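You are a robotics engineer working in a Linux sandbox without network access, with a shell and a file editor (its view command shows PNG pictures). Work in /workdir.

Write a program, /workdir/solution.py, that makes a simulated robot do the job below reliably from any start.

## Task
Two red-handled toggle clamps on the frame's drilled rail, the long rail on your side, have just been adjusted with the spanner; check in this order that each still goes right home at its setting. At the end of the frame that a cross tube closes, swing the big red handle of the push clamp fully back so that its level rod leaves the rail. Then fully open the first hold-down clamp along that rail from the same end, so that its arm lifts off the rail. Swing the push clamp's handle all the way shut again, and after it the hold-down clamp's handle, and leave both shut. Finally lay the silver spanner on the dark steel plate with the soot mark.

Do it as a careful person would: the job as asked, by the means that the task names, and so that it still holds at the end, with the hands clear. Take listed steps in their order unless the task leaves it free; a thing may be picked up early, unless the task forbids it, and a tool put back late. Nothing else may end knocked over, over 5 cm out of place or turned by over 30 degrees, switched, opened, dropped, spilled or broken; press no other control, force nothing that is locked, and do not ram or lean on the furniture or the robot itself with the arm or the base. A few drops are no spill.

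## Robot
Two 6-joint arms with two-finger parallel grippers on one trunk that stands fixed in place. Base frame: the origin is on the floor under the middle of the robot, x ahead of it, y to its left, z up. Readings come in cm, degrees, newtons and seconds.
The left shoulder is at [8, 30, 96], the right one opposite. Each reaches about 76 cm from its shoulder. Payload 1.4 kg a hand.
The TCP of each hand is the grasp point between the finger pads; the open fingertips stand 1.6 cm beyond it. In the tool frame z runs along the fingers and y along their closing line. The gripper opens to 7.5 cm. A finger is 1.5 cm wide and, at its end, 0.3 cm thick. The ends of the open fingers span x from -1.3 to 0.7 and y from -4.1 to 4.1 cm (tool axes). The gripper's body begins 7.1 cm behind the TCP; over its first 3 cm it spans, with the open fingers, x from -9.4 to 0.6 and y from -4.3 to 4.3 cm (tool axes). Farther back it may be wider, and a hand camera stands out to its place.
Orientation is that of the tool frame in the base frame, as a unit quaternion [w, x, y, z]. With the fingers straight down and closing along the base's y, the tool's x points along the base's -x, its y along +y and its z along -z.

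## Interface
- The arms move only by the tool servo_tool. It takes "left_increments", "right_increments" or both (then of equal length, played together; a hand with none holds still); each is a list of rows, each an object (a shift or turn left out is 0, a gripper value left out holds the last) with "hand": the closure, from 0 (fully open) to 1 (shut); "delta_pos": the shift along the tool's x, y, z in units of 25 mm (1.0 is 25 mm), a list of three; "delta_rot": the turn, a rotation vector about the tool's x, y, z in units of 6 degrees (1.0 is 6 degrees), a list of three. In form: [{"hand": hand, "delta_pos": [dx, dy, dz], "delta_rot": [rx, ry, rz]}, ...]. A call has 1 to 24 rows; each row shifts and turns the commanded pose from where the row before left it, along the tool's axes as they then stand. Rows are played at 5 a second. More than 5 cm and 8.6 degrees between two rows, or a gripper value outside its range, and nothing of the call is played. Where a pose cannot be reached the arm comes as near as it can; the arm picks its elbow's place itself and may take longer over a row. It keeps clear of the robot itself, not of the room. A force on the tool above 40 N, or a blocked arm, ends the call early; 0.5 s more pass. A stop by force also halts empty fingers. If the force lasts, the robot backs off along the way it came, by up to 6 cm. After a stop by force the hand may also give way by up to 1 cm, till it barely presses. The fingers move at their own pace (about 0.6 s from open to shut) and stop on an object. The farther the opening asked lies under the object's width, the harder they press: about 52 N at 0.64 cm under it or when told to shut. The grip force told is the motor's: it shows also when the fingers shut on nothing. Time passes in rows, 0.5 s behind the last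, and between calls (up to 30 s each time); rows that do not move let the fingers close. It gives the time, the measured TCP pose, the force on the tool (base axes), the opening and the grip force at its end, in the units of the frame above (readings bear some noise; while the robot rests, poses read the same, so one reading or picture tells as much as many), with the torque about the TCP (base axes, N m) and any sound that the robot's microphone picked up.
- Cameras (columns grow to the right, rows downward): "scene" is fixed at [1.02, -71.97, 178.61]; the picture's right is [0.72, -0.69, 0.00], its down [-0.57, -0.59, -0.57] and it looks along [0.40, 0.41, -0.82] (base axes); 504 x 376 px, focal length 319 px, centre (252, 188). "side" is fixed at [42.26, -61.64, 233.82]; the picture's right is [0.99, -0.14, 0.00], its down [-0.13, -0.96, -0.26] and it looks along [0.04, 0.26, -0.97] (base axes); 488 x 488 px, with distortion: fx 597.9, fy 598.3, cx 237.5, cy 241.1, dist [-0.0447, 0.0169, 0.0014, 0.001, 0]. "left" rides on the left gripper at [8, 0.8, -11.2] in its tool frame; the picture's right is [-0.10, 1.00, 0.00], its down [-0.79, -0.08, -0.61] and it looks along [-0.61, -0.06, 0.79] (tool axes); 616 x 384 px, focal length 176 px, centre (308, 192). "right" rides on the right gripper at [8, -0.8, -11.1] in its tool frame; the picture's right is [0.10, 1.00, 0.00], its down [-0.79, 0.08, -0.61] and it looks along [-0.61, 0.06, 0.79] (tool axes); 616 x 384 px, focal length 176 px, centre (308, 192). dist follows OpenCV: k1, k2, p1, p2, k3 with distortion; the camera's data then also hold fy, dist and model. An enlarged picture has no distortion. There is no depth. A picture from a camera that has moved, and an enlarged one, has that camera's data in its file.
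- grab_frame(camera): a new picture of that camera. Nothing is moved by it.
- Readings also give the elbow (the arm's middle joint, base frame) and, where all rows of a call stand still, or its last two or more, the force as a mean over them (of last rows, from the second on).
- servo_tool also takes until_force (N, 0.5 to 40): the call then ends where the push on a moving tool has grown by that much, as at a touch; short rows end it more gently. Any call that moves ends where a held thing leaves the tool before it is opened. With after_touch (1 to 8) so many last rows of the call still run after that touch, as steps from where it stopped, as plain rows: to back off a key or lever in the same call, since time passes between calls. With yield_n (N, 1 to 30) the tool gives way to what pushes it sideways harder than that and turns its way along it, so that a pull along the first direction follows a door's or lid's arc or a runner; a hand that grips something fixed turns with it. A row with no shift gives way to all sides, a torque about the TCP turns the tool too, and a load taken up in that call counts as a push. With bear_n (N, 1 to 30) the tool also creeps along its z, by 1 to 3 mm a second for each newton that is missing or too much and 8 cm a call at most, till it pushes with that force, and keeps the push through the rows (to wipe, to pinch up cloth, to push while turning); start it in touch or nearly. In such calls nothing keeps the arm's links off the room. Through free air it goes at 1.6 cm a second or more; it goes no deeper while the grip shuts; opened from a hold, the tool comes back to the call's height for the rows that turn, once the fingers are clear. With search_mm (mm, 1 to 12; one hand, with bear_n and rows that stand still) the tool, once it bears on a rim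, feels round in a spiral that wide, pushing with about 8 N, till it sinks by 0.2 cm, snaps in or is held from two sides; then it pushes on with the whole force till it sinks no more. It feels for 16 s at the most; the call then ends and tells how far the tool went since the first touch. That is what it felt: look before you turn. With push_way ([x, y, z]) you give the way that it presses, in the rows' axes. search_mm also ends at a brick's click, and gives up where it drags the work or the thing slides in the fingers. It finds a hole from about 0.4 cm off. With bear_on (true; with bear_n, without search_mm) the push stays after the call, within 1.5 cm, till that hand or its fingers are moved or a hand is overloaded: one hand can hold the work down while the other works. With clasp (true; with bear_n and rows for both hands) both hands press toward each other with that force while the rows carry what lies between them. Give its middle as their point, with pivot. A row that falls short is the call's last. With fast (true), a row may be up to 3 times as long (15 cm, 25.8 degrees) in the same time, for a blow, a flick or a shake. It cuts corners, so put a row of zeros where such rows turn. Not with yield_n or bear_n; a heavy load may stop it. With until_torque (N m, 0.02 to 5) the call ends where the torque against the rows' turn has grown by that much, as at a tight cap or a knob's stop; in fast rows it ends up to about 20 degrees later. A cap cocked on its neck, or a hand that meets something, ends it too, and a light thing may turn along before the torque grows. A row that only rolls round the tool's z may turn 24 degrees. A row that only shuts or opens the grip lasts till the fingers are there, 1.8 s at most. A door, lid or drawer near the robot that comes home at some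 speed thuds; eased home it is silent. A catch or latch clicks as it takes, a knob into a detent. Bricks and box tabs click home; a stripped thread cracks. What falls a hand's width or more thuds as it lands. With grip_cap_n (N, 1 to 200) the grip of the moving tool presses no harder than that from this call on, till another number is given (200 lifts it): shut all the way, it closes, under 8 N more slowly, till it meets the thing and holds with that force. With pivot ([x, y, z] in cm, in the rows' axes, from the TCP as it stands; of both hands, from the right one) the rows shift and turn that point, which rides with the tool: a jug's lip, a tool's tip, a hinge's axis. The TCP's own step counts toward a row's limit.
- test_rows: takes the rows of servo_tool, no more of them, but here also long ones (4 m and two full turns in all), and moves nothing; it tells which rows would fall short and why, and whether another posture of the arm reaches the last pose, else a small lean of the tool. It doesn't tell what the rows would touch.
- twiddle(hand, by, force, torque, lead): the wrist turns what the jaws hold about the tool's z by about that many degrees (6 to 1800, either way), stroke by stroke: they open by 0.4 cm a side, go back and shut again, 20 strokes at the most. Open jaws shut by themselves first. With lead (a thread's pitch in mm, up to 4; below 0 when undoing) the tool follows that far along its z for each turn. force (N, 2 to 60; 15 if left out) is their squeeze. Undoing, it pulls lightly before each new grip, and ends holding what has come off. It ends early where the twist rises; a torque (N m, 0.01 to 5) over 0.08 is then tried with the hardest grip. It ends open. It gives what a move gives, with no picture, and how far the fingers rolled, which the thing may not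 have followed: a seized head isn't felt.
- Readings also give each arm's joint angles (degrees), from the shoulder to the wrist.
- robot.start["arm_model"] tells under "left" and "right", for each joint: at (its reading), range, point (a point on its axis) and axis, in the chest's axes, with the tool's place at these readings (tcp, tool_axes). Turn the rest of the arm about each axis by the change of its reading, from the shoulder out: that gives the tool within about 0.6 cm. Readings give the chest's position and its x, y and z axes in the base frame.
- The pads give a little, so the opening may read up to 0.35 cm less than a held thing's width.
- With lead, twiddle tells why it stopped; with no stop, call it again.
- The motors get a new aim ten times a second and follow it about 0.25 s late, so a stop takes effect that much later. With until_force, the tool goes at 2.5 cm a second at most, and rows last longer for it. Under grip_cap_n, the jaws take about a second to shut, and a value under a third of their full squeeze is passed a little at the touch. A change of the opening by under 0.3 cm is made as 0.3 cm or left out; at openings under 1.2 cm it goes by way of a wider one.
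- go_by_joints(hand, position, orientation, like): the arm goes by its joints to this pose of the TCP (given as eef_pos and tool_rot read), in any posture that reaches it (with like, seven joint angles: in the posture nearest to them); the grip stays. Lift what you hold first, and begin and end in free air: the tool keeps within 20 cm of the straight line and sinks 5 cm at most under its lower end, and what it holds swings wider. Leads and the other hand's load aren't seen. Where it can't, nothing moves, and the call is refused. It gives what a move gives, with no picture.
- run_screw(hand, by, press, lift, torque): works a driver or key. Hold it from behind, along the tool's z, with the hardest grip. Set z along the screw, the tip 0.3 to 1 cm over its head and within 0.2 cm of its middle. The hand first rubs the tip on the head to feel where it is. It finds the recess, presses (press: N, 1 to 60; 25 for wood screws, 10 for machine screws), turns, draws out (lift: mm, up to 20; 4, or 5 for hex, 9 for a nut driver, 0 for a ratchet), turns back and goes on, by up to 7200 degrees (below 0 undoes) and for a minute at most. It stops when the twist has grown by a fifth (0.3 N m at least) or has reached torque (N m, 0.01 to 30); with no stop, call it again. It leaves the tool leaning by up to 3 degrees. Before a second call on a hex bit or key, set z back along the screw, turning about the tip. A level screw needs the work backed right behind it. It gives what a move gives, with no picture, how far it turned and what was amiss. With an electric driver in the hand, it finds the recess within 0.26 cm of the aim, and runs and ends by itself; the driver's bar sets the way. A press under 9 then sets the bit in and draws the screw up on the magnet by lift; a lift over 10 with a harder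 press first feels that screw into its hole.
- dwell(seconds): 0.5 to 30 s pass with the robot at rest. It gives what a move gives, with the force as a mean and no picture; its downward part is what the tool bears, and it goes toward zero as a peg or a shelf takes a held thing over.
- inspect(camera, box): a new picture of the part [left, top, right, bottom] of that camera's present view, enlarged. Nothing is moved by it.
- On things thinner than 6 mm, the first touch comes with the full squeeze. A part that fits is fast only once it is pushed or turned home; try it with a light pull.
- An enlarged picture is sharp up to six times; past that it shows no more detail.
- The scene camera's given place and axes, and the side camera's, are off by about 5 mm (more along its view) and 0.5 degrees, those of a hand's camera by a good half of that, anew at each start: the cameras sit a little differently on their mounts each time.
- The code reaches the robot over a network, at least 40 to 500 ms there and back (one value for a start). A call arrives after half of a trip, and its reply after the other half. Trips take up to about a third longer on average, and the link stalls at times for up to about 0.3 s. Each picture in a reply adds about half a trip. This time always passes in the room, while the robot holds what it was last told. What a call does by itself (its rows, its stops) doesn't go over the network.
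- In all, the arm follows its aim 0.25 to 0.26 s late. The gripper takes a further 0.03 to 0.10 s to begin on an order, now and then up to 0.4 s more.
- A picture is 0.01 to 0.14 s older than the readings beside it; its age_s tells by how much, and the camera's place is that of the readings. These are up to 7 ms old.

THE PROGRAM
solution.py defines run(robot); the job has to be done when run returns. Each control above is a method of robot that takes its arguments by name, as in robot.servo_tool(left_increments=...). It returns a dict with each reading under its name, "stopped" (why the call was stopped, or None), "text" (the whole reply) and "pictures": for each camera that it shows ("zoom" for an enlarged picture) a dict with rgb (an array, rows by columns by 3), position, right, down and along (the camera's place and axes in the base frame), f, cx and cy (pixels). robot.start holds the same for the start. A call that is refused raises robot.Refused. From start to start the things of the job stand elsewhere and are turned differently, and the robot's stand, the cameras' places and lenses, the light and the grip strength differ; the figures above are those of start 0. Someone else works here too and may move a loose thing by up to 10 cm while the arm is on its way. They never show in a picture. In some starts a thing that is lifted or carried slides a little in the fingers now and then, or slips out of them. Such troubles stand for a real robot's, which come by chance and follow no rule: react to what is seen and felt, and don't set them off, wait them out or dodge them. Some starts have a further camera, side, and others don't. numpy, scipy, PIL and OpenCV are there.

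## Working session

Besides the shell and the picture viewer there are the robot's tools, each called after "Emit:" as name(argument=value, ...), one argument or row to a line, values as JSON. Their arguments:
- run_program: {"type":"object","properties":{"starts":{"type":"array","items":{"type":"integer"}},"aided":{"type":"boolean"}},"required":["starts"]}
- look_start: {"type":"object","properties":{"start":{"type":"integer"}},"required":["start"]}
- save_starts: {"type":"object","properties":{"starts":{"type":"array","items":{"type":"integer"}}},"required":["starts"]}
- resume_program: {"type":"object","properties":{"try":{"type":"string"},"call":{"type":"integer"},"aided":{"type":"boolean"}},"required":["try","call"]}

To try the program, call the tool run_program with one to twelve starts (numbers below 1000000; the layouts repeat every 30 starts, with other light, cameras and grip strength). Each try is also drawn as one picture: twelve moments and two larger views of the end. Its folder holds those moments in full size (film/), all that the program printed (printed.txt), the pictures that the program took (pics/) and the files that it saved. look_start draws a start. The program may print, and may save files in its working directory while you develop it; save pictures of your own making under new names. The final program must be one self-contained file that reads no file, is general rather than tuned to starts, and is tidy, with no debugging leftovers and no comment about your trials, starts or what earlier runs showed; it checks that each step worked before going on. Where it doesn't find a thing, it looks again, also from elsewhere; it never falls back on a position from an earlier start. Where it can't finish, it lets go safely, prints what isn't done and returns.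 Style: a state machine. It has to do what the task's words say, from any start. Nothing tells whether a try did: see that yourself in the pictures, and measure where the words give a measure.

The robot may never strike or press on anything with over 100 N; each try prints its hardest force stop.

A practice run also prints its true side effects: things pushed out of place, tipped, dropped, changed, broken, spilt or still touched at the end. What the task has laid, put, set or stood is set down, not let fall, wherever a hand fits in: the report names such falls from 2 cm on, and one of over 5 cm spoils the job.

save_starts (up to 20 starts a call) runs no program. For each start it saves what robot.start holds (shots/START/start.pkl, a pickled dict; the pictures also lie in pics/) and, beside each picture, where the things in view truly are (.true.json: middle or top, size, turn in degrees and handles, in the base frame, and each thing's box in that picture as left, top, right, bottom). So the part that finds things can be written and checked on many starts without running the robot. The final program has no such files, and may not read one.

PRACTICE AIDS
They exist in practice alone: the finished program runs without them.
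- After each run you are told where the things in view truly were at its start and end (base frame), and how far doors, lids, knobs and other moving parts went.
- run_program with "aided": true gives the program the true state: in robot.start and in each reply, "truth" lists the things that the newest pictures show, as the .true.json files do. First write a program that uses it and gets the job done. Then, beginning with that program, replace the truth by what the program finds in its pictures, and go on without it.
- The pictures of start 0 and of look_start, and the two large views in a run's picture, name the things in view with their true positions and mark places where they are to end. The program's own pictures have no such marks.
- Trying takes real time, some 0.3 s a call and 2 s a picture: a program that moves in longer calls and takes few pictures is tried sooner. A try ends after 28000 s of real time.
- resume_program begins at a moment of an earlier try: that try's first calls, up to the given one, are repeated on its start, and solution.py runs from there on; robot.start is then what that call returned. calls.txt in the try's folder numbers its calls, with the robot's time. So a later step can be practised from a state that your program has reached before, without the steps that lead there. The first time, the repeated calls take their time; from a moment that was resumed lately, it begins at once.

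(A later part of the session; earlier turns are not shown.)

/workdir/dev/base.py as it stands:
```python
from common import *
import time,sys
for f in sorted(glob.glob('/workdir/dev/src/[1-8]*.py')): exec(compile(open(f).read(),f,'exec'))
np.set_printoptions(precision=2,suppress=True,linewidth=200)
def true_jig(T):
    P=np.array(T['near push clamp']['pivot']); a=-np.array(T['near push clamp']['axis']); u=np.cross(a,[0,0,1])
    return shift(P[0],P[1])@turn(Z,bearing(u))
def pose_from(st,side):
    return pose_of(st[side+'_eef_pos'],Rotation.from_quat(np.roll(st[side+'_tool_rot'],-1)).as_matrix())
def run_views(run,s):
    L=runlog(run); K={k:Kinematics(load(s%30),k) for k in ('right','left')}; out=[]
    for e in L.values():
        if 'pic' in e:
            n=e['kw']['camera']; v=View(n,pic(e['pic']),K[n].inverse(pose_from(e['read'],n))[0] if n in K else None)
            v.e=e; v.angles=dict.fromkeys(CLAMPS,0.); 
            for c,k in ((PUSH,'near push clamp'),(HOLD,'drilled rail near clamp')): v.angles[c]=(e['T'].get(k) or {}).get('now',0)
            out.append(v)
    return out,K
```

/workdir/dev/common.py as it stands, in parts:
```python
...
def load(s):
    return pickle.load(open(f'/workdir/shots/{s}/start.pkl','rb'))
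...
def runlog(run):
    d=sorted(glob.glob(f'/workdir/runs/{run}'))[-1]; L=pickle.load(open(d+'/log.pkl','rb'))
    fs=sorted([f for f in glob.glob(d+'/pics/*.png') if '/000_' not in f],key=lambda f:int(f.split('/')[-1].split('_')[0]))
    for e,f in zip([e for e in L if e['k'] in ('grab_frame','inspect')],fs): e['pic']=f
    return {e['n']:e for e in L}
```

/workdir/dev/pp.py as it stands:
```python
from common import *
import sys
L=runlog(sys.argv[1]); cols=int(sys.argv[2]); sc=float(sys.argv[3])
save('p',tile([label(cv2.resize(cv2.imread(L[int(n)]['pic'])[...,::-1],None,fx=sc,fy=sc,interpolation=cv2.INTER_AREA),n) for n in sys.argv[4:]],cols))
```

Emit:
run_program(
  starts=[17,18,19,20,22,23,24,27],
  aided=true,
)

```text
start 17: the program ran to its end; ended at 441 s after 255 calls; force stops 0; side effects: none; picture: runs/020_start17/film.png
truly, at the start (base frame, cm): near push clamp middle [55.7, -27.6, 95.4], turned to -0.0 degrees (shut 0.0, open 115.0); drilled rail near clamp middle [56.3, 0.4, 96.2], turned to -0.0 degrees (shut 0.0, open 62.0); spanner middle [22.9, -46.4, 76.5], turned -41.0 degrees; wide test plate middle [56.8, -42.2, 76.2], turned -7.0 degrees; far push clamp middle [55.7, 24.8, 95.4], turned to -0.0 degrees (shut 0.0, open 115.0); near push clamp plunger middle [58.4, -27.6, 91.2], slid to 0.04 (shut 0.0, open 3.0); far push clamp plunger middle [58.4, 24.8, 91.2], slid to 0.04 (shut 0.0, open 3.0); drilled rail far clamp middle [56.3, 50.6, 96.2], turned to -0.0 degrees (shut 0.0, open 62.0); drilled steel rail middle [66.6, 45.5, 91.0], turned 0.0 degrees; drilled rail far clamp bar middle [65.4, 50.6, 96.7], turned to 0.0 degrees (shut 0.0, open 90.0); rubber mallet middle [22.0, -66.0, 78.9], turned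 0.0 degrees; long flat bar middle [49.0, -66.0, 76.3], turned -3.0 degrees; plain cross tube middle [78.6, 24.8, 91.0], turned 0.0 degrees; end tube clamp bar middle [78.0, -25.0, 96.2], turned to 0.0 degrees (shut 0.0, open 90.0); drilled rail near clamp bar middle [65.1, 0.4, 96.2], turned to 0.0 degrees (shut 0.0, open 90.0); cross tube clamp bar middle [78.8, 27.0, 96.2], turned to 0.0 degrees (shut 0.0, open 90.0)
truly, at the end (base frame, cm): near push clamp middle [55.7, -27.6, 95.4], turned to -0.0 degrees (shut 0.0, open 115.0); drilled rail near clamp middle [56.3, 0.4, 96.2], turned to -0.0 degrees (shut 0.0, open 62.0); spanner middle [56.5, -42.4, 76.7], turned -116.0 degrees; wide test plate middle [56.8, -42.2, 76.2], turned -7.0 degrees; degreaser spray trigger middle [3.1, -58.5, 94.0], turned to -0.0 degrees (shut 0.0, open 20.0); drilled rail far clamp middle [56.3, 50.6, 96.2], turned to -0.0 degrees (shut 0.0, open 62.0); far push clamp middle [55.7, 24.8, 95.4], turned to -0.0 degrees (shut 0.0, open 115.0); anti-spatter spray trigger middle [-5.1, -48.0, 94.0], turned to -0.0 degrees (shut 0.0, open 20.0); rubber mallet middle [22.0, -66.0, 78.9], turned 0.0 degrees; drilled rail far clamp bar middle [65.4, 50.6, 96.7], turned to 0.0 degrees (shut 0.0, open 90.0); far push clamp plunger middle [58.4, 24.8, 91.2], slid to 0.04 (shut 0.0, open 3.0); degreaser spray middle [0.0, -58.5, 87.2], turned -180.0 degrees; tape measure middle [3.0, -48.0, 79.3], turned 30.0 degrees; drilled steel rail middle [66.6, 45.6, 91.0], turned 0.0 degrees
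truly, parts that move: near push clamp turns from 0 (shut) to 115 (open) degrees: -0 at the start, -0 to 115 on the way, -0 at the end; drilled rail near clamp turns from 0 (shut) to 62 (open) degrees: -0 at the start, -0 to 62 on the way, -0 at the end; far push clamp turns from 0 (shut) to 115 (open) degrees: -0 at the start, -0 to -0 on the way, -0 at the end; near push clamp plunger slides from 0 (shut) to 30 (open) mm: 0.4 at the start, 0.4 to 30 on the way, 0.4 at the end; far push clamp plunger slides from 0 (shut) to 30 (open) mm: 0.4 at the start, 0.4 to 0.4 on the way, 0.4 at the end; drilled rail far clamp turns from 0 (shut) to 62 (open) degrees: -0 at the start, -0 to -0 on the way, -0 at the end; drilled rail far clamp bar turns from 0 (shut) to 90 (open) degrees: 0 at the start, 0 to 0 on the way, 0 at the end; end tube clamp bar turns from 0 (shut) to 90 (open) degrees: 0 at the start, 0 to 0 on the way, 0 at the end

start 18: the program ran to its end; ended at 679 s after 386 calls; force stops 0; side effects: none; picture: runs/020_start18/film.png
truly, at the start (base frame, cm): near push clamp middle [60.7, -27.6, 95.4], turned to -0.0 degrees (shut 0.0, open 115.0); drilled rail near clamp middle [61.3, 0.4, 96.2], turned to -0.0 degrees (shut 0.0, open 62.0); spanner middle [26.2, -47.9, 76.5], turned 125.0 degrees; wide test plate middle [58.8, -51.6, 76.2], turned 122.0 degrees; far push clamp middle [60.7, 24.8, 95.4], turned to -0.0 degrees (shut 0.0, open 115.0); near push clamp plunger middle [63.4, -27.6, 91.2], slid to 0.04 (shut 0.0, open 3.0); far push clamp plunger middle [63.4, 24.8, 91.2], slid to 0.04 (shut 0.0, open 3.0); drilled rail far clamp middle [61.3, 50.6, 96.2], turned to -0.0 degrees (shut 0.0, open 62.0); drilled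 steel rail middle [71.6, 45.5, 91.0], turned 0.0 degrees; rubber mallet middle [27.0, -66.0, 78.9], turned 0.0 degrees; tape measure middle [8.0, -48.0, 79.3], turned 30.0 degrees; drilled rail far clamp bar middle [70.4, 50.6, 96.7], turned to 0.0 degrees (shut 0.0, open 90.0); long flat bar middle [54.0, -66.0, 76.3], turned -3.0 degrees; degreaser spray trigger middle [8.1, -58.5, 94.0], turned to -0.0 degrees (shut 0.0, open 20.0); drilled rail near clamp bar middle [70.1, 0.4, 96.2], turned to 0.0 degrees (shut 0.0, open 90.0); anti-spatter spray trigger middle [-0.1, -48.0, 94.0], turned to -0.0 degrees (shut 0.0, open 20.0)
truly, at the end (base frame, cm): near push clamp middle [60.7, -27.6, 95.4], turned to -0.0 degrees (shut 0.0, open 115.0); drilled rail near clamp middle [61.3, 0.4, 96.2], turned to -0.0 degrees (shut 0.0, open 62.0); spanner middle [21.1, -52.3, 76.5], turned 112.0 degrees; wide test plate middle [58.8, -51.6, 76.2], turned 122.0 degrees; degreaser spray trigger middle [8.1, -58.5, 94.0], turned to -0.0 degrees (shut 0.0, open 20.0); anti-spatter spray trigger middle [-0.1, -48.0, 94.0], turned to -0.0 degrees (shut 0.0, open 20.0); degreaser spray middle [5.0, -58.5, 87.2], turned -180.0 degrees; drilled rail far clamp middle [61.3, 50.6, 96.2], turned to -0.0 degrees (shut 0.0, open 62.0); tape measure middle [8.0, -48.0, 79.3], turned 30.0 degrees; anti-spatter spray middle [-3.0, -49.0, 87.2], turned -160.0 degrees; far push clamp middle [60.7, 24.8, 95.4], turned to -0.0 degrees (shut 0.0, open 115.0); rubber mallet middle [27.0, -66.0, 78.9], turned 0.0 degrees; paint marker middle [28.0, -76.0, 76.9], turned 10.0 degrees
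truly, parts that move: near push clamp turns from 0 (shut) to 115 (open) degrees: -0 at the start, -0 to 115 on the way, -0 at the end; drilled rail near clamp turns from 0 (shut) to 62 (open) degrees: -0 at the start, -0 to 62 on the way, -0 at the end; far push clamp turns from 0 (shut) to 115 (open) degrees: -0 at the start, -0 to -0 on the way, -0 at the end; near push clamp plunger slides from 0 (shut) to 30 (open) mm: 0.4 at the start, 0.4 to 30 on the way, 0.4 at the end; far push clamp plunger slides from 0 (shut) to 30 (open) mm: 0.4 at the start, 0.4 to 0.4 on the way, 0.4 at the end; drilled rail far clamp turns from 0 (shut) to 62 (open) degrees: -0 at the start, -0 to -0 on the way, -0 at the end; drilled rail far clamp bar turns from 0 (shut) to 90 (open) degrees: 0 at the start, 0 to 0 on the way, 0 at the end; degreaser spray trigger turns from 0 (shut) to 20 (open) degrees: -0 at the start, -0 to -0 on the way, -0 at the end

start 19: the program ran to its end; ended at 399 s after 264 calls; force stops 0; side effects: none; picture: runs/020_start19/film.png
truly, at the start (base frame, cm): near push clamp middle [60.7, -27.6, 95.4], turned to -0.0 degrees (shut 0.0, open 115.0); drilled rail near clamp middle [61.3, 0.4, 96.2], turned to -0.0 degrees (shut 0.0, open 62.0); spanner middle [27.9, -45.1, 76.5], turned -5.0 degrees; wide test plate middle [50.6, -54.2, 76.2], turned -96.0 degrees; far push clamp middle [60.7, 24.8, 95.4], turned to -0.0 degrees (shut 0.0, open 115.0); near push clamp plunger middle [63.4, -27.6, 91.2], slid to 0.04 (shut 0.0, open 3.0); far push clamp plunger middle [63.4, 24.8, 91.2], slid to 0.04 (shut 0.0, open 3.0); drilled rail far clamp middle [61.3, 50.6, 96.2], turned to -0.0 degrees (shut 0.0, open 62.0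); drilled steel rail middle [71.6, 45.5, 91.0], turned 0.0 degrees; rubber mallet middle [27.0, -66.0, 78.9], turned 0.0 degrees; tape measure middle [8.0, -48.0, 79.3], turned 30.0 degrees; drilled rail far clamp bar middle [70.4, 50.6, 96.7], turned to 0.0 degrees (shut 0.0, open 90.0); long flat bar middle [54.0, -66.0, 76.3], turned -3.0 degrees; degreaser spray trigger middle [8.1, -58.5, 94.0], turned to -0.0 degrees (shut 0.0, open 20.0); drilled rail near clamp bar middle [70.1, 0.4, 96.2], turned to 0.0 degrees (shut 0.0, open 90.0); anti-spatter spray trigger middle [-0.1, -48.0, 94.0], turned to -0.0 degrees (shut 0.0, open 20.0)
truly, at the end (base frame, cm): near push clamp middle [60.7, -27.6, 95.4], turned to -0.0 degrees (shut 0.0, open 115.0); drilled rail near clamp middle [61.3, 0.4, 96.2], turned to -0.0 degrees (shut 0.0, open 62.0); spanner middle [50.6, -54.0, 76.9], turned 84.0 degrees; wide test plate middle [50.6, -54.2, 76.2], turned -97.0 degrees; near push clamp plunger middle [63.4, -27.6, 91.2], slid to 0.04 (shut 0.0, open 3.0); drilled rail far clamp middle [61.3, 50.6, 96.2], turned to -0.0 degrees (shut 0.0, open 62.0); far push clamp middle [60.7, 24.8, 95.4], turned to -0.0 degrees (shut 0.0, open 115.0); anti-spatter spray trigger middle [-0.1, -48.0, 94.0], turned to -0.0 degrees (shut 0.0, open 20.0); degreaser spray trigger middle [8.1, -58.5, 94.0], turned to -0.0 degrees (shut 0.0, open 20.0)
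truly, parts that move: near push clamp turns from 0 (shut) to 115 (open) degrees: -0 at the start, -0 to 115 on the way, -0 at the end; drilled rail near clamp turns from 0 (shut) to 62 (open) degrees: -0 at the start, -0 to 62 on the way, -0 at the end; far push clamp turns from 0 (shut) to 115 (open) degrees: -0 at the start, -0 to -0 on the way, -0 at the end; near push clamp plunger slides from 0 (shut) to 30 (open) mm: 0.4 at the start, 0.4 to 30 on the way, 0.4 at the end; far push clamp plunger slides from 0 (shut) to 30 (open) mm: 0.4 at the start, 0.4 to 0.4 on the way, 0.4 at the end; drilled rail far clamp turns from 0 (shut) to 62 (open) degrees: -0 at the start, -0 to -0 on the way, -0 at the end; drilled rail far clamp bar turns from 0 (shut) to 90 (open) degrees: 0 at the start, 0 to 0 on the way, 0 at the end; degreaser spray trigger turns from 0 (shut) to 20 (open) degrees: -0 at the start, -0 to -0 on the way, -0 at the end

start 20: the program ran to its end; ended at 366 s after 238 calls; force stops 0; side effects: none; picture: runs/020_start20/film.png
truly, at the start (base frame, cm): near push clamp middle [60.7, -32.6, 95.4], turned to -0.0 degrees (shut 0.0, open 115.0); drilled rail near clamp middle [61.3, -4.6, 96.2], turned to -0.0 degrees (shut 0.0, open 62.0); spanner middle [29.8, -52.2, 76.5], turned 48.0 degrees; wide test plate middle [64.3, -54.5, 76.2], turned 160.0 degrees; near push clamp plunger middle [63.4, -32.6, 91.2], slid to 0.04 (shut 0.0, open 3.0); far push clamp middle [60.7, 19.8, 95.4], turned to -0.0 degrees (shut 0.0, open 115.0); far push clamp plunger middle [63.4, 19.8, 91.2], slid to 0.04 (shut 0.0, open 3.0); drilled rail far clamp middle [61.3, 45.6, 96.2], turned to -0.0 degrees (shut 0.0, open 62.0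); drilled steel rail middle [71.6, 40.5, 91.0], turned 0.0 degrees; drilled rail far clamp bar middle [70.4, 45.6, 96.7], turned to 0.0 degrees (shut 0.0, open 90.0); tape measure middle [8.0, -53.0, 79.3], turned 30.0 degrees; drilled rail near clamp bar middle [70.1, -4.6, 96.2], turned to 0.0 degrees (shut 0.0, open 90.0); rubber mallet middle [27.0, -71.0, 78.9], turned 0.0 degrees; end tube clamp bar middle [83.0, -30.0, 96.2], turned to 0.0 degrees (shut 0.0, open 90.0); cross tube clamp middle [83.8, 30.8, 96.2], turned to -0.0 degrees (shut 0.0, open 62.0); end tube clamp middle [83.0, -21.2, 96.2], turned to -0.0 degrees (shut 0.0, open 62.0)
truly, at the end (base frame, cm): near push clamp middle [60.7, -32.6, 95.4], turned to -0.0 degrees (shut 0.0, open 115.0); drilled rail near clamp middle [61.3, -4.6, 96.2], turned to -0.0 degrees (shut 0.0, open 62.0); spanner middle [63.5, -54.8, 76.8], turned 149.0 degrees; wide test plate middle [64.3, -54.5, 76.2], turned 160.0 degrees; degreaser spray trigger middle [8.1, -63.5, 94.0], turned to -0.0 degrees (shut 0.0, open 20.0); anti-spatter spray trigger middle [-0.1, -53.0, 94.0], turned to -0.0 degrees (shut 0.0, open 20.0); drilled rail far clamp middle [61.3, 45.6, 96.2], turned to -0.0 degrees (shut 0.0, open 62.0); degreaser spray middle [5.0, -63.5, 87.2], turned -180.0 degrees; tape measure middle [8.0, -53.0, 79.3], turned 30.0 degrees; anti-spatter spray middle [-3.0, -54.0, 87.2], turned -160.0 degrees; rubber mallet middle [27.0, -71.0, 78.9], turned 0.0 degrees; far push clamp middle [60.7, 19.8, 95.4], turned to -0.0 degrees (shut 0.0, open 115.0); drilled rail far clamp bar middle [70.4, 45.6, 96.7], turned to 0.0 degrees (shut 0.0, open 90.0)
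truly, parts that move: near push clamp turns from 0 (shut) to 115 (open) degrees: -0 at the start, -0 to 115 on the way, -0 at the end; drilled rail near clamp turns from 0 (shut) to 62 (open) degrees: -0 at the start, -0 to 62 on the way, -0 at the end; near push clamp plunger slides from 0 (shut) to 30 (open) mm: 0.4 at the start, 0.4 to 30 on the way, 0.4 at the end; far push clamp turns from 0 (shut) to 115 (open) degrees: -0 at the start, -0 to -0 on the way, -0 at the end; far push clamp plunger slides from 0 (shut) to 30 (open) mm: 0.4 at the start, 0.4 to 0.4 on the way, 0.4 at the end; drilled rail far clamp turns from 0 (shut) to 62 (open) degrees: -0 at the start, -0 to -0 on the way, -0 at the end; drilled rail far clamp bar turns from 0 (shut) to 90 (open) degrees: 0 at the start, 0 to 0 on the way, 0 at the end; drilled rail near clamp bar turns from 0 (shut) to 90 (open) degrees: 0 at the start, 0 to 90 on the way, 0 at the end

start 22: the program ran to its end; ended at 415 s after 275 calls; force stops 0; side effects: none; picture: runs/020_start22/film.png
truly, at the start (base frame, cm): near push clamp middle [60.7, -27.6, 95.4], turned to -0.0 degrees (shut 0.0, open 115.0); drilled rail near clamp middle [61.3, 0.4, 96.2], turned to -0.0 degrees (shut 0.0, open 62.0); spanner middle [22.1, -47.8, 76.5], turned -131.0 degrees; wide test plate middle [63.1, -50.7, 76.2], turned -10.0 degrees; far push clamp middle [60.7, 24.8, 95.4], turned to -0.0 degrees (shut 0.0, open 115.0); near push clamp plunger middle [63.4, -27.6, 91.2], slid to 0.04 (shut 0.0, open 3.0); far push clamp plunger middle [63.4, 24.8, 91.2], slid to 0.04 (shut 0.0, open 3.0); drilled rail far clamp middle [61.3, 50.6, 96.2], turned to -0.0 degrees (shut 0.0, open 62.0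); drilled steel rail middle [71.6, 45.5, 91.0], turned 0.0 degrees; rubber mallet middle [27.0, -66.0, 78.9], turned 0.0 degrees; tape measure middle [8.0, -48.0, 79.3], turned 30.0 degrees; drilled rail far clamp bar middle [70.4, 50.6, 96.7], turned to 0.0 degrees (shut 0.0, open 90.0); long flat bar middle [54.0, -66.0, 76.3], turned -3.0 degrees; degreaser spray trigger middle [8.1, -58.5, 94.0], turned to -0.0 degrees (shut 0.0, open 20.0); drilled rail near clamp bar middle [70.1, 0.4, 96.2], turned to 0.0 degrees (shut 0.0, open 90.0); end tube clamp bar middle [83.0, -25.0, 96.2], turned to 0.0 degrees (shut 0.0, open 90.0)
truly, at the end (base frame, cm): near push clamp middle [60.7, -27.6, 95.4], turned to -0.0 degrees (shut 0.0, open 115.0); drilled rail near clamp middle [61.3, 0.4, 96.2], turned to -0.0 degrees (shut 0.0, open 62.0); spanner middle [64.2, -51.1, 76.8], turned -21.0 degrees; wide test plate middle [63.1, -50.7, 76.2], turned -10.0 degrees; drilled rail far clamp middle [61.3, 50.6, 96.2], turned to -0.0 degrees (shut 0.0, open 62.0); near push clamp plunger middle [63.4, -27.6, 91.2], slid to 0.04 (shut 0.0, open 3.0); degreaser spray trigger middle [8.1, -58.5, 94.0], turned to -0.0 degrees (shut 0.0, open 20.0); anti-spatter spray trigger middle [-0.1, -48.0, 94.0], turned to -0.0 degrees (shut 0.0, open 20.0); far push clamp middle [60.7, 24.8, 95.4], turned to -0.0 degrees (shut 0.0, open 115.0); tape measure middle [8.0, -48.0, 79.3], turned 30.0 degrees
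truly, parts that move: near push clamp turns from 0 (shut) to 115 (open) degrees: -0 at the start, -0 to 115 on the way, -0 at the end; drilled rail near clamp turns from 0 (shut) to 62 (open) degrees: -0 at the start, -0 to 62 on the way, -0 at the end; far push clamp turns from 0 (shut) to 115 (open) degrees: -0 at the start, -0 to -0 on the way, -0 at the end; near push clamp plunger slides from 0 (shut) to 30 (open) mm: 0.4 at the start, 0.4 to 30 on the way, 0.4 at the end; far push clamp plunger slides from 0 (shut) to 30 (open) mm: 0.4 at the start, 0.4 to 0.4 on the way, 0.4 at the end; drilled rail far clamp turns from 0 (shut) to 62 (open) degrees: -0 at the start, -0 to -0 on the way, -0 at the end; drilled rail far clamp bar turns from 0 (shut) to 90 (open) degrees: 0 at the start, 0 to 0 on the way, 0 at the end; degreaser spray trigger turns from 0 (shut) to 20 (open) degrees: -0 at the start, -0 to -0 on the way, -0 at the end

start 23: the program ran to its end; ended at 449 s after 238 calls; force stops 0; side effects: none; picture: runs/020_start23/film.png
truly, at the start (base frame, cm): near push clamp middle [65.7, -27.6, 95.4], turned to -0.0 degrees (shut 0.0, open 115.0); drilled rail near clamp middle [66.3, 0.4, 96.2], turned to -0.0 degrees (shut 0.0, open 62.0); spanner middle [28.2, -48.2, 76.3], turned -107.0 degrees; wide test plate middle [70.2, -49.9, 76.2], turned 77.0 degrees; far push clamp middle [65.7, 24.8, 95.4], turned to -0.0 degrees (shut 0.0, open 115.0); far push clamp plunger middle [68.4, 24.8, 91.2], slid to 0.04 (shut 0.0, open 3.0); near push clamp plunger middle [68.4, -27.6, 91.2], slid to 0.04 (shut 0.0, open 3.0); tape measure middle [13.0, -48.0, 79.3], turned 30.0 degrees; drilled rail far clamp middle [66.3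, 50.6, 96.2], turned to -0.0 degrees (shut 0.0, open 62.0); rubber mallet middle [32.0, -66.0, 78.9], turned 0.0 degrees; degreaser spray trigger middle [13.1, -58.5, 94.0], turned to -0.0 degrees (shut 0.0, open 20.0); anti-spatter spray trigger middle [4.9, -48.0, 94.0], turned to -0.0 degrees (shut 0.0, open 20.0); drilled steel rail middle [76.6, 45.5, 91.0], turned 0.0 degrees; degreaser spray middle [10.0, -58.5, 87.2], turned -180.0 degrees; drilled rail far clamp bar middle [75.4, 50.6, 96.7], turned to 0.0 degrees (shut 0.0, open 90.0); long flat bar middle [59.0, -66.0, 76.3], turned -3.0 degrees
truly, at the end (base frame, cm): near push clamp middle [65.7, -27.6, 95.4], turned to -0.0 degrees (shut 0.0, open 115.0); drilled rail near clamp middle [66.3, 0.4, 96.2], turned to -0.0 degrees (shut 0.0, open 62.0); spanner middle [71.1, -50.1, 76.7], turned -21.0 degrees; wide test plate middle [70.2, -50.0, 76.2], turned 77.0 degrees; degreaser spray trigger middle [13.1, -58.5, 94.0], turned to -0.0 degrees (shut 0.0, open 20.0); anti-spatter spray trigger middle [4.9, -48.0, 94.0], turned to -0.0 degrees (shut 0.0, open 20.0); degreaser spray middle [10.0, -58.5, 87.2], turned -180.0 degrees; tape measure middle [13.0, -48.0, 79.3], turned 30.0 degrees; drilled rail far clamp middle [66.3, 50.6, 96.2], turned to -0.0 degrees (shut 0.0, open 62.0); anti-spatter spray middle [2.0, -49.0, 87.2], turned -160.0 degrees; far push clamp middle [65.7, 24.8, 95.4], turned to -0.0 degrees (shut 0.0, open 115.0); rubber mallet middle [32.0, -66.0, 78.9], turned 0.0 degrees
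truly, parts that move: near push clamp turns from 0 (shut) to 115 (open) degrees: -0 at the start, -0 to 115 on the way, -0 at the end; drilled rail near clamp turns from 0 (shut) to 62 (open) degrees: -0 at the start, -0 to 62 on the way, -0 at the end; far push clamp turns from 0 (shut) to 115 (open) degrees: -0 at the start, -0 to -0 on the way, -0 at the end; far push clamp plunger slides from 0 (shut) to 30 (open) mm: 0.4 at the start, 0.4 to 0.4 on the way, 0.4 at the end; near push clamp plunger slides from 0 (shut) to 30 (open) mm: 0.4 at the start, 0.4 to 30 on the way, 0.4 at the end; drilled rail far clamp turns from 0 (shut) to 62 (open) degrees: -0 at the start, -0 to -0 on the way, -0 at the end; degreaser spray trigger turns from 0 (shut) to 20 (open) degrees: -0 at the start, -0 to -0 on the way, -0 at the end; anti-spatter spray trigger turns from 0 (shut) to 20 (open) degrees: -0 at the start, -0 to -0 on the way, -0 at the end

start 24: the program ran to its end; ended at 408 s after 259 calls; force stops 0; side effects: none; picture: runs/020_start24/film.png
truly, at the start (base frame, cm): near push clamp middle [60.7, -27.6, 95.4], turned to -0.0 degrees (shut 0.0, open 115.0); drilled rail near clamp middle [61.3, 0.4, 96.2], turned to -0.0 degrees (shut 0.0, open 62.0); spanner middle [34.6, -47.3, 76.4], turned 60.0 degrees; wide test plate middle [61.6, -46.1, 76.2], turned 137.0 degrees; far push clamp middle [60.7, 24.8, 95.4], turned to -0.0 degrees (shut 0.0, open 115.0); near push clamp plunger middle [63.4, -27.6, 91.2], slid to 0.04 (shut 0.0, open 3.0); far push clamp plunger middle [63.4, 24.8, 91.2], slid to 0.04 (shut 0.0, open 3.0); drilled rail far clamp middle [61.3, 50.6, 96.2], turned to -0.0 degrees (shut 0.0, open 62.0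); drilled steel rail middle [71.6, 45.5, 91.0], turned 0.0 degrees; rubber mallet middle [27.0, -66.0, 78.9], turned 0.0 degrees; tape measure middle [8.0, -48.0, 79.3], turned 30.0 degrees; drilled rail far clamp bar middle [70.4, 50.6, 96.7], turned to 0.0 degrees (shut 0.0, open 90.0); long flat bar middle [54.0, -66.0, 76.3], turned -3.0 degrees; degreaser spray trigger middle [8.1, -58.5, 94.0], turned to -0.0 degrees (shut 0.0, open 20.0); drilled rail near clamp bar middle [70.1, 0.4, 96.2], turned to 0.0 degrees (shut 0.0, open 90.0); anti-spatter spray trigger middle [-0.1, -48.0, 94.0], turned to -0.0 degrees (shut 0.0, open 20.0)
truly, at the end (base frame, cm): near push clamp middle [60.7, -27.6, 95.4], turned to -0.0 degrees (shut 0.0, open 115.0); drilled rail near clamp middle [61.3, 0.4, 96.2], turned to -0.0 degrees (shut 0.0, open 62.0); spanner middle [60.7, -46.3, 76.8], turned 136.0 degrees; wide test plate middle [61.6, -46.1, 76.2], turned 137.0 degrees; drilled rail far clamp middle [61.3, 50.6, 96.2], turned to -0.0 degrees (shut 0.0, open 62.0); degreaser spray trigger middle [8.1, -58.5, 94.0], turned to -0.0 degrees (shut 0.0, open 20.0); near push clamp plunger middle [63.4, -27.6, 91.2], slid to 0.04 (shut 0.0, open 3.0); anti-spatter spray trigger middle [-0.1, -48.0, 94.0], turned to -0.0 degrees (shut 0.0, open 20.0); far push clamp middle [60.7, 24.8, 95.4], turned to -0.0 degrees (shut 0.0, open 115.0); tape measure middle [8.0, -48.0, 79.3], turned 30.0 degrees; drilled rail far clamp bar middle [70.4, 50.6, 96.7], turned to 0.0 degrees (shut 0.0, open 90.0); far push clamp plunger middle [63.4, 24.8, 91.2], slid to 0.04 (shut 0.0, open 3.0)
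truly, parts that move: near push clamp turns from 0 (shut) to 115 (open) degrees: -0 at the start, -0 to 115 on the way, -0 at the end; drilled rail near clamp turns from 0 (shut) to 62 (open) degrees: -0 at the start, -0 to 62 on the way, -0 at the end; far push clamp turns from 0 (shut) to 115 (open) degrees: -0 at the start, -0 to -0 on the way, -0 at the end; near push clamp plunger slides from 0 (shut) to 30 (open) mm: 0.4 at the start, 0.4 to 30 on the way, 0.4 at the end; far push clamp plunger slides from 0 (shut) to 30 (open) mm: 0.4 at the start, 0.4 to 0.4 on the way, 0.4 at the end; drilled rail far clamp turns from 0 (shut) to 62 (open) degrees: -0 at the start, -0 to -0 on the way, -0 at the end; drilled rail far clamp bar turns from 0 (shut) to 90 (open) degrees: 0 at the start, 0 to 0 on the way, 0 at the end; degreaser spray trigger turns from 0 (shut) to 20 (open) degrees: -0 at the start, -0 to -0 on the way, -0 at the end

start 27: the program ran to its end; ended at 360 s after 235 calls; force stops 0; side effects: none; picture: runs/020_start27/film.png
truly, at the start (base frame, cm): near push clamp middle [65.7, -27.6, 95.4], turned to -0.0 degrees (shut 0.0, open 115.0); drilled rail near clamp middle [66.3, 0.4, 96.2], turned to -0.0 degrees (shut 0.0, open 62.0); spanner middle [28.7, -48.2, 76.4], turned 108.0 degrees; wide test plate middle [62.7, -51.4, 76.2], turned -9.0 degrees; far push clamp middle [65.7, 24.8, 95.4], turned to -0.0 degrees (shut 0.0, open 115.0); near push clamp plunger middle [68.4, -27.6, 91.2], slid to 0.04 (shut 0.0, open 3.0); far push clamp plunger middle [68.4, 24.8, 91.2], slid to 0.04 (shut 0.0, open 3.0); tape measure middle [13.0, -48.0, 79.3], turned 30.0 degrees; drilled rail far clamp middle [66.3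, 50.6, 96.2], turned to -0.0 degrees (shut 0.0, open 62.0); rubber mallet middle [32.0, -66.0, 78.9], turned 0.0 degrees; degreaser spray trigger middle [13.1, -58.5, 94.0], turned to -0.0 degrees (shut 0.0, open 20.0); anti-spatter spray trigger middle [4.9, -48.0, 94.0], turned to -0.0 degrees (shut 0.0, open 20.0); drilled steel rail middle [76.6, 45.5, 91.0], turned 0.0 degrees; degreaser spray middle [10.0, -58.5, 87.2], turned -180.0 degrees; drilled rail far clamp bar middle [75.4, 50.6, 96.7], turned to 0.0 degrees (shut 0.0, open 90.0); long flat bar middle [59.0, -66.0, 76.3], turned -3.0 degrees
truly, at the end (base frame, cm): near push clamp middle [65.7, -27.6, 95.4], turned to -0.0 degrees (shut 0.0, open 115.0); drilled rail near clamp middle [66.3, 0.4, 96.2], turned to -0.0 degrees (shut 0.0, open 62.0); spanner middle [62.8, -51.9, 76.7], turned 161.0 degrees; wide test plate middle [62.7, -51.4, 76.2], turned -9.0 degrees; degreaser spray trigger middle [13.1, -58.5, 94.0], turned to -0.0 degrees (shut 0.0, open 20.0); anti-spatter spray trigger middle [4.9, -48.0, 94.0], turned to -0.0 degrees (shut 0.0, open 20.0); tape measure middle [13.0, -48.0, 79.3], turned 30.0 degrees; drilled rail far clamp middle [66.3, 50.6, 96.2], turned to -0.0 degrees (shut 0.0, open 62.0); degreaser spray middle [10.0, -58.5, 87.2], turned -180.0 degrees; near push clamp plunger middle [68.4, -27.6, 91.2], slid to 0.04 (shut 0.0, open 3.0); anti-spatter spray middle [2.0, -49.0, 87.2], turned -160.0 degrees
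truly, parts that move: near push clamp turns from 0 (shut) to 115 (open) degrees: -0 at the start, -0 to 115 on the way, -0 at the end; drilled rail near clamp turns from 0 (shut) to 62 (open) degrees: -0 at the start, -0 to 62 on the way, -0 at the end; far push clamp turns from 0 (shut) to 115 (open) degrees: -0 at the start, -0 to -0 on the way, -0 at the end; near push clamp plunger slides from 0 (shut) to 30 (open) mm: 0.4 at the start, 0.4 to 30 on the way, 0.4 at the end; far push clamp plunger slides from 0 (shut) to 30 (open) mm: 0.4 at the start, 0.4 to 0.4 on the way, 0.4 at the end; drilled rail far clamp turns from 0 (shut) to 62 (open) degrees: -0 at the start, -0 to -0 on the way, -0 at the end; degreaser spray trigger turns from 0 (shut) to 20 (open) degrees: -0 at the start, -0 to -0 on the way, -0 at the end; anti-spatter spray trigger turns from 0 (shut) to 20 (open) degrees: -0 at the start, -0 to -0 on the way, -0 at the end
```

```bash
cd /workdir/dev; python3 sm.py 020 | cut -c1-900; grep -n -A22 'transfer' ../runs/020_start18/printed.txt | head -60 | cut -c1-200
```

```text
17: rP>99 rP>115 rH>16 rH>62 rP>-0 rH>6 rH>-0 p.40*4 P.78 s.58 S.56 T[c0.66 l12 o2.0] S.47 z0.1 pick>C1.68 carr>S1.67 z-0.1 set_>L P.63 S.67 calls 255 time 440.9 cpu 18
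18: rP>115 rH>16 rH>62 rP>-0 rH>6 rH>-0 p.40*8 P.88 P.85 s.70 S.73 T[c0.48 l30 o-3.0] S.02*6 pick>S4.56 P.79 S.81 S.87 T[c1.74 l12 o4.0] S.64
     [232] None ['right hand out of reach, approached as far as the arm can: row 1 (row 1: the arm would mee']

   While picking up the spanner: the right arm was stopped on its way
 P.78 S.86 T[c1.75 l12 o4.0] S.61
     [252] None ['right hand out of reach, approached as far as the arm can: row 1 (row 1: the arm would mee']

   While picking up the spanner: the right arm was stopped on its way
 P.79 S.86 T[c1.74 l12 o4.0] S.60
     [273] None ['right hand out of reach, approached as far as the arm can: row 1 (row 1: the arm would mee']

   While picking up the spanner: the right arm was stopped on its way
 P.79 S.86 T[c1.74 l12 o4.0] S.63
     [294] None ['right hand out of reach, approached as far as the arm can: row 1 (row 1: the arm would mee']

   While picking up the spanner: the right arm was stopped on its way
 P.79 S.86 T[c1.78 l12 o4.0] S.64
     [315] None ['right hand out of reach, approached as far as the arm can: row 1 (row 1: the arm would mee']

   While picking up the spanner: the right arm was stopped on its way
 P.78 S.86 T[c1.78 l12 o4.0] S.62
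     [336] None ['right hand out of reach, approached as far as the arm can: row 1 (row 1: the arm would mee']

   While picking up the spanner: the right arm was stopped on its way
 P.78 S.86 T[c1.75 l12 o4.0] S.63
     [357] None ['right hand out of reach, approached as far as the arm can: row 1 (row 1: the arm would mee']

   While picking up the spanner: the right arm was stopped on its way
 P.79 S.86 T[c1.74 l12 o4.0] S.64
     [378] None ['right hand out of reach, approached as far as the arm can: row 1 (row 1: the arm would mee']

   While picking up the spanner: the right arm was stopped on its way

   Not done: laying the spanner on the plate; taking the hands away
 calls 386 time 679.2 cpu 84
19: rP>98>(scene 101±1.0 m0.95) rP>115>(scene 117±0.8 m0.99) rH>16>(right 16±0.8 m0.89) rH>62 rP>-0 rH>6 rH>-0 p.92 P.81 s.55 S.78 T[c0.31 l12 o0.0] S.76 z0. pick>C1.73 carr>S1.73 z-0.1 set_>L P.66 S.67 calls 264 time 399.3 cpu 17
20: rP>115 rH>17 rH>62 rP>-0 rH>6 rH>-0 p.81 P.82 s.87 S.67 T[c0.50 l30 o2.0] S.52 z0.2 pick>C1.75 carr>S1.75 z0.2 set_>L P.69 S.78 calls 238 time 365.9 cpu 17
22: rP>92 rP>115 rH>15>(right 14±0.9 m0.62) rHb>62 rP>-0 rH>6 rH>-0 p.86 P.82 s.53 S.62 T[c1.02 l30 o0.0] S.36*3 z0. pick>C1.68 carr>S1.65 z0.3 set_>L P.70 S.66 calls 275 time 414.9 cpu 22
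23: rP>115 rH>16 rH>62 rP>-0 rHbb>6 rH>-0 p.68 P.83 s.65 S.81 T[c0.92 l42 o-2.0] S.49 z0.2 pick>C1.63 carr>S1.63 z0.2 set_>L P.73 S.63 calls 238 time 448.4 cpu 17
24: rP>90 rP>115 rH>16 rH>62 rP>-0 rH>6 rH>-0 p.53 P.87 s.52 S.90 T[c0.29 l22 o0.0] S.57 z-0.1 pick>C1.68 carr>S1.68 z-0. set_>L P.71 S.65 calls 259 time 407.6 cpu 18
27: rP>115 rH>17 rH>62 rP>-0 rH>6 rH>-0 p.63 P.81 s.57 S.84 T[c0.43 l30 o0.0] S.65 z0. pick>C1.66 carr>S1.66 z-0. set_>L P.74 S.64 calls 235 time 360.2 cpu 17
39:[208] t346 transfer c0.48 lean 30.0 off -3.0 to [ 58.9 -51.4  76.4] 133.0
40-  [212] find spanner right 0.02 [ 25.7 -48.3] 129 ([21.1, -52.3, 76.5], 112.0, 1)
41-[212] pick_up>SURVEY_BENCH [ 28.8 -50.5  82.1] w 4.56 ([21.1, -52.3, 76.5], 112.0, 1)
42-  [216] find plate right 0.79 [ 58.7 -51.2] 123 ([58.8, -51.6, 76.2], 122.0, 0)
43-  [219] find spanner right 0.81 [ 21.3 -52.9] 111 ([21.1, -52.3, 76.5], 112.0, 1)
44-  [222] find spanner right 0.87 [ 21.5 -52.7] 111 ([21.1, -52.3, 76.5], 112.0, 1)
45:[222] t374 transfer c1.74 lean 12.0 off 4.0 to [ 58.7 -51.2  76.4] 153.0
46-  [225] find spanner right 0.64 [ 22.  -53.5] 111 ([21.1, -52.3, 76.5], 112.0, 1)
47-  [232] None ['right hand out of reach, approached as far as the arm can: row 1 (row 1: the arm would mee']
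48-While picking up the spanner: the right arm was stopped on its way
49-  [240] find plate right 0.78 [ 58.9 -51.4] 123 ([58.8, -51.6, 76.2], 122.0, 0)
50-  [243] find spanner right 0.86 [ 21.5 -52.7] 111 ([21.1, -52.3, 76.5], 112.0, 1)
51:[243] t412 transfer c1.75 lean 12.0 off 4.0 to [ 57.9 -51.   76.4] 133.0
52-  [246] find spanner right 0.61 [ 21.8 -53.6] 111 ([21.1, -52.3, 76.5], 112.0, 1)
53-  [252] None ['right hand out of reach, approached as far as the arm can: row 1 (row 1: the arm would mee']
54-While picking up the spanner: the right arm was stopped on its way
55-  [260] find plate right 0.79 [ 58.7 -51.2] 123 ([58.8, -51.6, 76.2], 122.0, 0)
56-  [263] find spanner right 0.86 [ 21.5 -52.7] 111 ([21.1, -52.3, 76.5], 112.0, 1)
57:[263] t450 transfer c1.74 lean 12.0 off 4.0 to [ 58.7 -51.2  76.4] 153.0
58-  [266] find spanner right 0.60 [ 21.8 -53.6] 111 ([21.1, -52.3, 76.5], 112.0, 1)
59-  [273] None ['right hand out of reach, approached as far as the arm can: row 1 (row 1: the arm would mee']
60-While picking up the spanner: the right arm was stopped on its way
61-  [281] find plate right 0.79 [ 58.7 -51.2] 123 ([58.8, -51.6, 76.2], 122.0, 0)
62-  [284] find spanner right 0.86 [ 21.5 -52.7] 111 ([21.1, -52.3, 76.5], 112.0, 1)
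63:[284] t489 transfer c1.74 lean 12.0 off 4.0 to [ 58.7 -51.2  76.4] 153.0
64-  [287] find spanner right 0.63 [ 22.  -53.5] 111 ([21.1, -52.3, 76.5], 112.0, 1)
65-  [294] None ['right hand out of reach, approached as far as the arm can: row 1 (row 1: the arm would mee']
66-While picking up the spanner: the right arm was stopped on its way
67-  [302] find plate right 0.79 [ 58.7 -51.4] 123 ([58.8, -51.6, 76.2], 122.0, 0)
68-  [305] find spanner right 0.86 [ 21.5 -52.7] 111 ([21.1, -52.3, 76.5], 112.0, 1)
69:[305] t528 transfer c1.78 lean 12.0 off 4.0 to [ 58.7 -51.4  76.4] 153.0
70-  [308] find spanner right 0.64 [ 22.  -53.5] 111 ([21.1, -52.3, 76.5], 112.0, 1)
71-  [315] None ['right hand out of reach, approached as far as the arm can: row 1 (row 1: the arm would mee']
72-While picking up the spanner: the right arm was stopped on its way
73-  [323] find plate right 0.78 [ 58.7 -51.4] 123 ([58.8, -51.6, 76.2], 122.0, 0)
74-  [326] find spanner right 0.86 [ 21.5 -52.7] 111 ([21.1, -52.3, 76.5], 112.0, 1)
75:[326] t566 transfer c1.78 lean 12.0 off 4.0 to [ 58.7 -51.4  76.4] 153.0
76-  [329] find spanner right 0.62 [ 22.  -53.5] 111 ([21.1, -52.3, 76.5], 112.0, 1)
77-  [336] None ['right hand out of reach, approached as far as the arm can: row 1 (row 1: the arm would mee']
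78-While picking up the spanner: the right arm was stopped on its way
79-  [344] find plate right 0.78 [ 58.9 -51.2] 123 ([58.8, -51.6, 76.2], 122.0, 0)
80-  [347] find spanner right 0.86 [ 21.5 -52.7] 111 ([21.1, -52.3, 76.5], 112.0, 1)
81:[347] t605 transfer c1.75 lean 12.0 off 4.0 to [ 57.9 -50.8  76.4] 133.0
82-  [350] find spanner right 0.63 [ 22.  -53.5] 111 ([21.1, -52.3, 76.5], 112.0, 1)
83-  [357] None ['right hand out of reach, approached as far as the arm can: row 1 (row 1: the arm would mee']
84-While picking up the spanner: the right arm was stopped on its way
85-  [365] find plate right 0.79 [ 58.7 -51.2] 123 ([58.8, -51.6, 76.2], 122.0, 0)
86-  [368] find spanner right 0.86 [ 21.5 -52.7] 111 ([21.1, -52.3, 76.5], 112.0, 1)
87:[368] t644 transfer c1.74 lean 12.0 off 4.0 to [ 58.7 -51.2  76.4] 153.0
88-  [371] find spanner right 0.64 [ 22.  -53.5] 111 ([21.1, -52.3, 76.5], 112.0, 1)
89-  [378] None ['right hand out of reach, approached as far as the arm can: row 1 (row 1: the arm would mee']
90-While picking up the spanner: the right arm was stopped on its way
91-Not done: laying the spanner on the plate; taking the hands away
92-END calls 386 time 679.2 cpu 84
93-                                                                                                                                                                                                     
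```

```bash
cd /workdir/dev; python3 - <<'E'
from base import *
L=runlog('020_start18')
for n in range(224,236): e=L[n]; print(n,e['k'],e['read']['right_eef_pos'],e['read']['right_joint angles'],e['read']['right_wrist_force'])
print([l for l in L[232]['text'].split('\n') if 'reach' in l])
for d in sorted(glob.glob('/workdir/runs/*_start*')):
    try: L=pickle.load(open(d+'/log.pkl','rb'))
    except Exception: continue
    for e in L:
        if isinstance(e,dict) and 'reach' in e.get('text',''): print(d[-12:],e['n'],[l[60:] for l in e['text'].split('\n') if 'reach' in l],e['read']['right_joint angles'])
print(load(0)['arm_model']['right']['range'])
E
python3 pp.py 020_start18 2 1 221 225; grep -h -B3 -A1 'swing' ../runs/020_start{17,19,22,24}/printed.txt | grep -A4 'push clamp 0.0' | cut -c1-260
```

```text
224 servo_tool [20.23, -48.53, 83.66] [-52.9, 0.2, 0.0, 138.1, 30.8, 94.4, 19.6] [-2.0, 0.9, -0.2]
225 grab_frame [20.23, -48.53, 83.66] [-52.9, 0.2, 0.0, 138.1, 30.8, 94.4, 19.6] [-2.0, 0.9, -0.2]
226 servo_tool [20.07, -48.73, 79.47] [-53.4, 7.3, 0.0, 142.9, 18.3, 94.4, 18.7] [2.2, -1.7, 0.3]
227 servo_tool [19.94, -48.59, 79.22] [-53.5, 7.7, 0.0, 143.2, 18.0, 94.4, 18.7] [-0.6, 1.9, 2.1]
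228 servo_tool [19.93, -48.61, 78.84] [-53.5, 8.5, 0.0, 143.5, 16.9, 94.4, 18.7] [1.0, -0.4, 0.7]
229 servo_tool [19.84, -48.57, 78.4] [-53.6, 9.3, 0.0, 144.1, 15.5, 94.4, 18.6] [0.9, 1.0, 1.4]
230 servo_tool [19.86, -48.56, 78.04] [-53.6, 10.1, 0.0, 144.3, 14.5, 94.4, 18.6] [0.4, -0.3, 2.5]
231 servo_tool [19.88, -48.64, 77.77] [-53.6, 10.8, 0.0, 144.4, 13.6, 94.4, 18.5] [-1.1, 1.7, 4.5]
232 servo_tool [19.88, -48.64, 77.77] [-53.6, 10.8, 0.0, 144.4, 13.6, 94.4, 18.5] [0.4, 1.5, 4.7]
233 go_by_joints [19.92, -48.62, 77.78] [-53.5, 10.7, 0.0, 144.4, 13.7, 94.4, 18.6] [0.2, 0.1, 0.3]
234 servo_tool [19.91, -48.62, 77.78] [-53.5, 10.8, 0.0, 144.4, 13.7, 94.4, 18.6] [-0.4, 0.1, 0.6]
235 servo_tool [19.92, -48.62, 77.78] [-53.5, 10.8, 0.0, 144.4, 13.7, 94.4, 18.6] [0.7, 0.3, 0.0]
["right hand out of reach, approached as far as the arm can: row 1 (row 1: the arm would meet the robot's body; short by 0.4 cm and 0.0 degrees)"]
s/013_start2 79 ['ow 1 (row 1: the arm is stretched; short by 0.7 cm and 1.0 degrees)'] [41.1, 84.0, 0.0, 17.6, -25.4, 147.4, -83.1]
/015_start25 1 ["ow 1 (row 1: the arm would meet the robot's body; short by 3.8 cm and 0.0 degrees)"] [0.5, -51.1, 0.0, 163.7, 27.8, 91.1, -15.7]
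/015_start25 2 ["w 1 (row 1: the arm would meet the robot's body; short by 3.9 cm and 0.0 degrees)"] [0.5, -51.1, 0.0, 163.7, 27.8, 91.1, -15.7]
/015_start25 3 ["ow 1 (row 1: the arm would meet the robot's body; short by 4.0 cm and 2.0 degrees)"] [0.4, -50.7, 0.0, 164.6, 26.0, 91.1, -15.7]
/015_start25 5 ["w 1 (row 1: the arm would meet the robot's body; short by 3.0 cm and 1.0 degrees)"] [5.1, -34.7, 0.0, 157.1, 18.7, 93.7, -12.3]
/015_start25 6 ["w 1 (row 1: the arm would meet the robot's body; short by 1.3 cm and 0.0 degrees)"] [5.1, -34.7, 0.0, 157.1, 18.7, 93.7, -12.3]
/015_start25 10 ["ow 3 (row 3: the arm would meet the robot's body; short by 3.9 cm and 4.0 degrees)"] [0.8, -28.6, 0.0, 168.9, 5.1, 92.7, -20.4]
/015_start25 11 ["ow 1 (row 1: the arm would meet the robot's body; short by 1.3 cm and 3.0 degrees)"] [0.8, -28.6, 0.0, 169.0, 5.1, 92.7, -20.4]
/015_start25 13 ["ow 1 (row 1: the arm would meet the robot's body; short by 3.7 cm and 6.0 degrees)"] [2.7, -28.7, 0.0, 169.2, 5.8, 94.1, -18.6]
/015_start25 14 ["ow 19 (row 19: the arm would meet the robot's body; short by 1.8 cm and 0.0 degrees)"] [62.5, 34.0, 0.0, 113.3, 38.9, 121.4, 25.9]
/015_start25 16 ["ow 2 (row 2: the arm would meet the robot's body; short by 3.9 cm and 4.0 degrees)"] [66.7, 33.2, 0.0, 117.5, 39.5, 116.7, 29.6]
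/015_start25 22 ["ow 3 (row 3: the arm would meet the robot's body; short by 3.3 cm and 4.0 degrees)"] [43.9, 26.2, 0.0, 148.8, -46.5, 91.8, 50.1]
/015_start25 25 ["ow 2 (row 2: the arm would meet the robot's body; short by 3.5 cm and 5.0 degrees)"] [40.4, 50.9, 0.0, 149.6, -68.0, 94.6, 51.4]
/017_start21 212 ["ow 12 (row 12: the arm can't take that pose from this posture; short by 2.1 cm and 4.0 degrees)"] [-8.4, 50.2, 0.0, 14.2, 66.6, 90.0, 12.1]
/020_start18 232 ["ow 1 (row 1: the arm would meet the robot's body; short by 0.4 cm and 0.0 degrees)"] [-53.6, 10.8, 0.0, 144.4, 13.6, 94.4, 18.5]
/020_start18 252 ["ow 1 (row 1: the arm would meet the robot's body; short by 0.3 cm and 0.0 degrees)"] [-53.7, 10.7, 0.0, 144.5, 13.4, 94.4, 18.7]
/020_start18 273 ["ow 1 (row 1: the arm would meet the robot's body; short by 0.4 cm and 0.0 degrees)"] [-53.6, 11.1, 0.0, 144.1, 13.9, 94.3, 18.5]
/020_start18 294 ["ow 1 (row 1: the arm would meet the robot's body; short by 0.3 cm and 0.0 degrees)"] [-53.6, 11.0, 0.0, 144.2, 13.9, 94.4, 18.6]
/020_start18 315 ["ow 1 (row 1: the arm would meet the robot's body; short by 0.5 cm and 0.0 degrees)"] [-53.5, 10.5, 0.0, 144.7, 13.5, 94.3, 18.6]
/020_start18 336 ["ow 1 (row 1: the arm would meet the robot's body; short by 0.4 cm and 0.0 degrees)"] [-53.5, 10.8, 0.0, 144.4, 13.5, 94.3, 18.7]
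/020_start18 357 ["ow 1 (row 1: the arm would meet the robot's body; short by 0.4 cm and 0.0 degrees)"] [-53.7, 10.7, 0.0, 144.6, 13.5, 94.3, 18.3]
/020_start18 378 ["ow 1 (row 1: the arm would meet the robot's body; short by 0.4 cm and 0.0 degrees)"] [-53.9, 11.1, 0.0, 144.0, 13.5, 94.2, 18.2]
[[-148.0, 173.0], [-88.0, 118.0], [0.0, 0.0], [2.0, 175.0], [-88.0, 88.0], [2.0, 178.0], [-118.0, 118.0]]
[34] t84 right push clamp 0.0 115 h 0 roll 0 (30, 30)
  [38] obs right .8 .0 .0 .0 .8 .5 .5 [ 48.33 -28.02  -0.17]
  [43] hold True 1.16 28.9 true -0.0
  swing 2/1.2 6/1.2 12/1.2 18/1.2 23/1.2 28/1.2 34/1.2 41/1.2 47/1.2 53/1.2 59/1.2 65/1.2 71/1.2 76/1.2 81/1.2 85/1.2 88/1.2 91/1.2 95/1.2 97/1.2 98/1.2 99/1.2
  [69] angle scene 99.3+-0.3 m 0.95 true 98.8
--
[31] t60 right push clamp 0.0 115 h 0 roll 0 (30, 30)
  [35] obs right .8 .0 .0 .0 .7 .6 .6 [ 53.61 -27.98   0.  ]
  [40] hold True 1.15 33.0 true -0.0
  swing 2/1.1 6/1.1 12/1.1 18/1.1 24/1.1 30/1.1 36/1.1 42/1.1 49/1.1 55/1.1 61/1.1 66/1.1 72/1.1 77/1.1 82/1.1 86/1.1 88/1.1 90/1.1 92/1.1 94/1.1 96/1.1 97/1.1 98/1.1
  [67] angle scene 101.0+-1.0 m 0.95 true 98.5
--
[32] t64 right push clamp 0.0 115 h 0 roll 0 (30, 30)
  [36] obs right .9 .0 .0 .0 .8 .7 .6 [ 52.28 -28.39  -0.17]
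  [41] hold True 1.15 31.7 true -0.0
  swing 3/1.1 8/1.1 13/1.1 20/1.1 25/1.1 31/1.1 37/1.1 43/1.1 50/1.1 55/1.1 61/1.1 67/1.1 72/1.1 76/1.1 80/1.1 83/1.1 86/1.1 88/1.1 89/1.1 90/1.1 91/1.1
  [66] angle scene 91.9+-1.0 m 0.98 true 91.5
--
[32] t74 right push clamp 0.0 115 h 0 roll 0 (30, 30)
  [36] obs right .9 .0 .0 .0 .7 .7 .6 [ 53.02 -28.24  -0.26]
  [42] hold True 1.15 29.7 true -0.0
  swing 1/1.1 5/1.1 10/1.1 16/1.1 22/1.1 27/1.1 33/1.1 39/1.1 46/1.1 52/1.1 58/1.1 64/1.1 69/1.1 74/1.1 79/1.1 83/1.1 86/1.1 88/1.1 89/1.1 90/1.1
  [67] angle scene 90.4+-0.2 m 0.97 true 90.2
```

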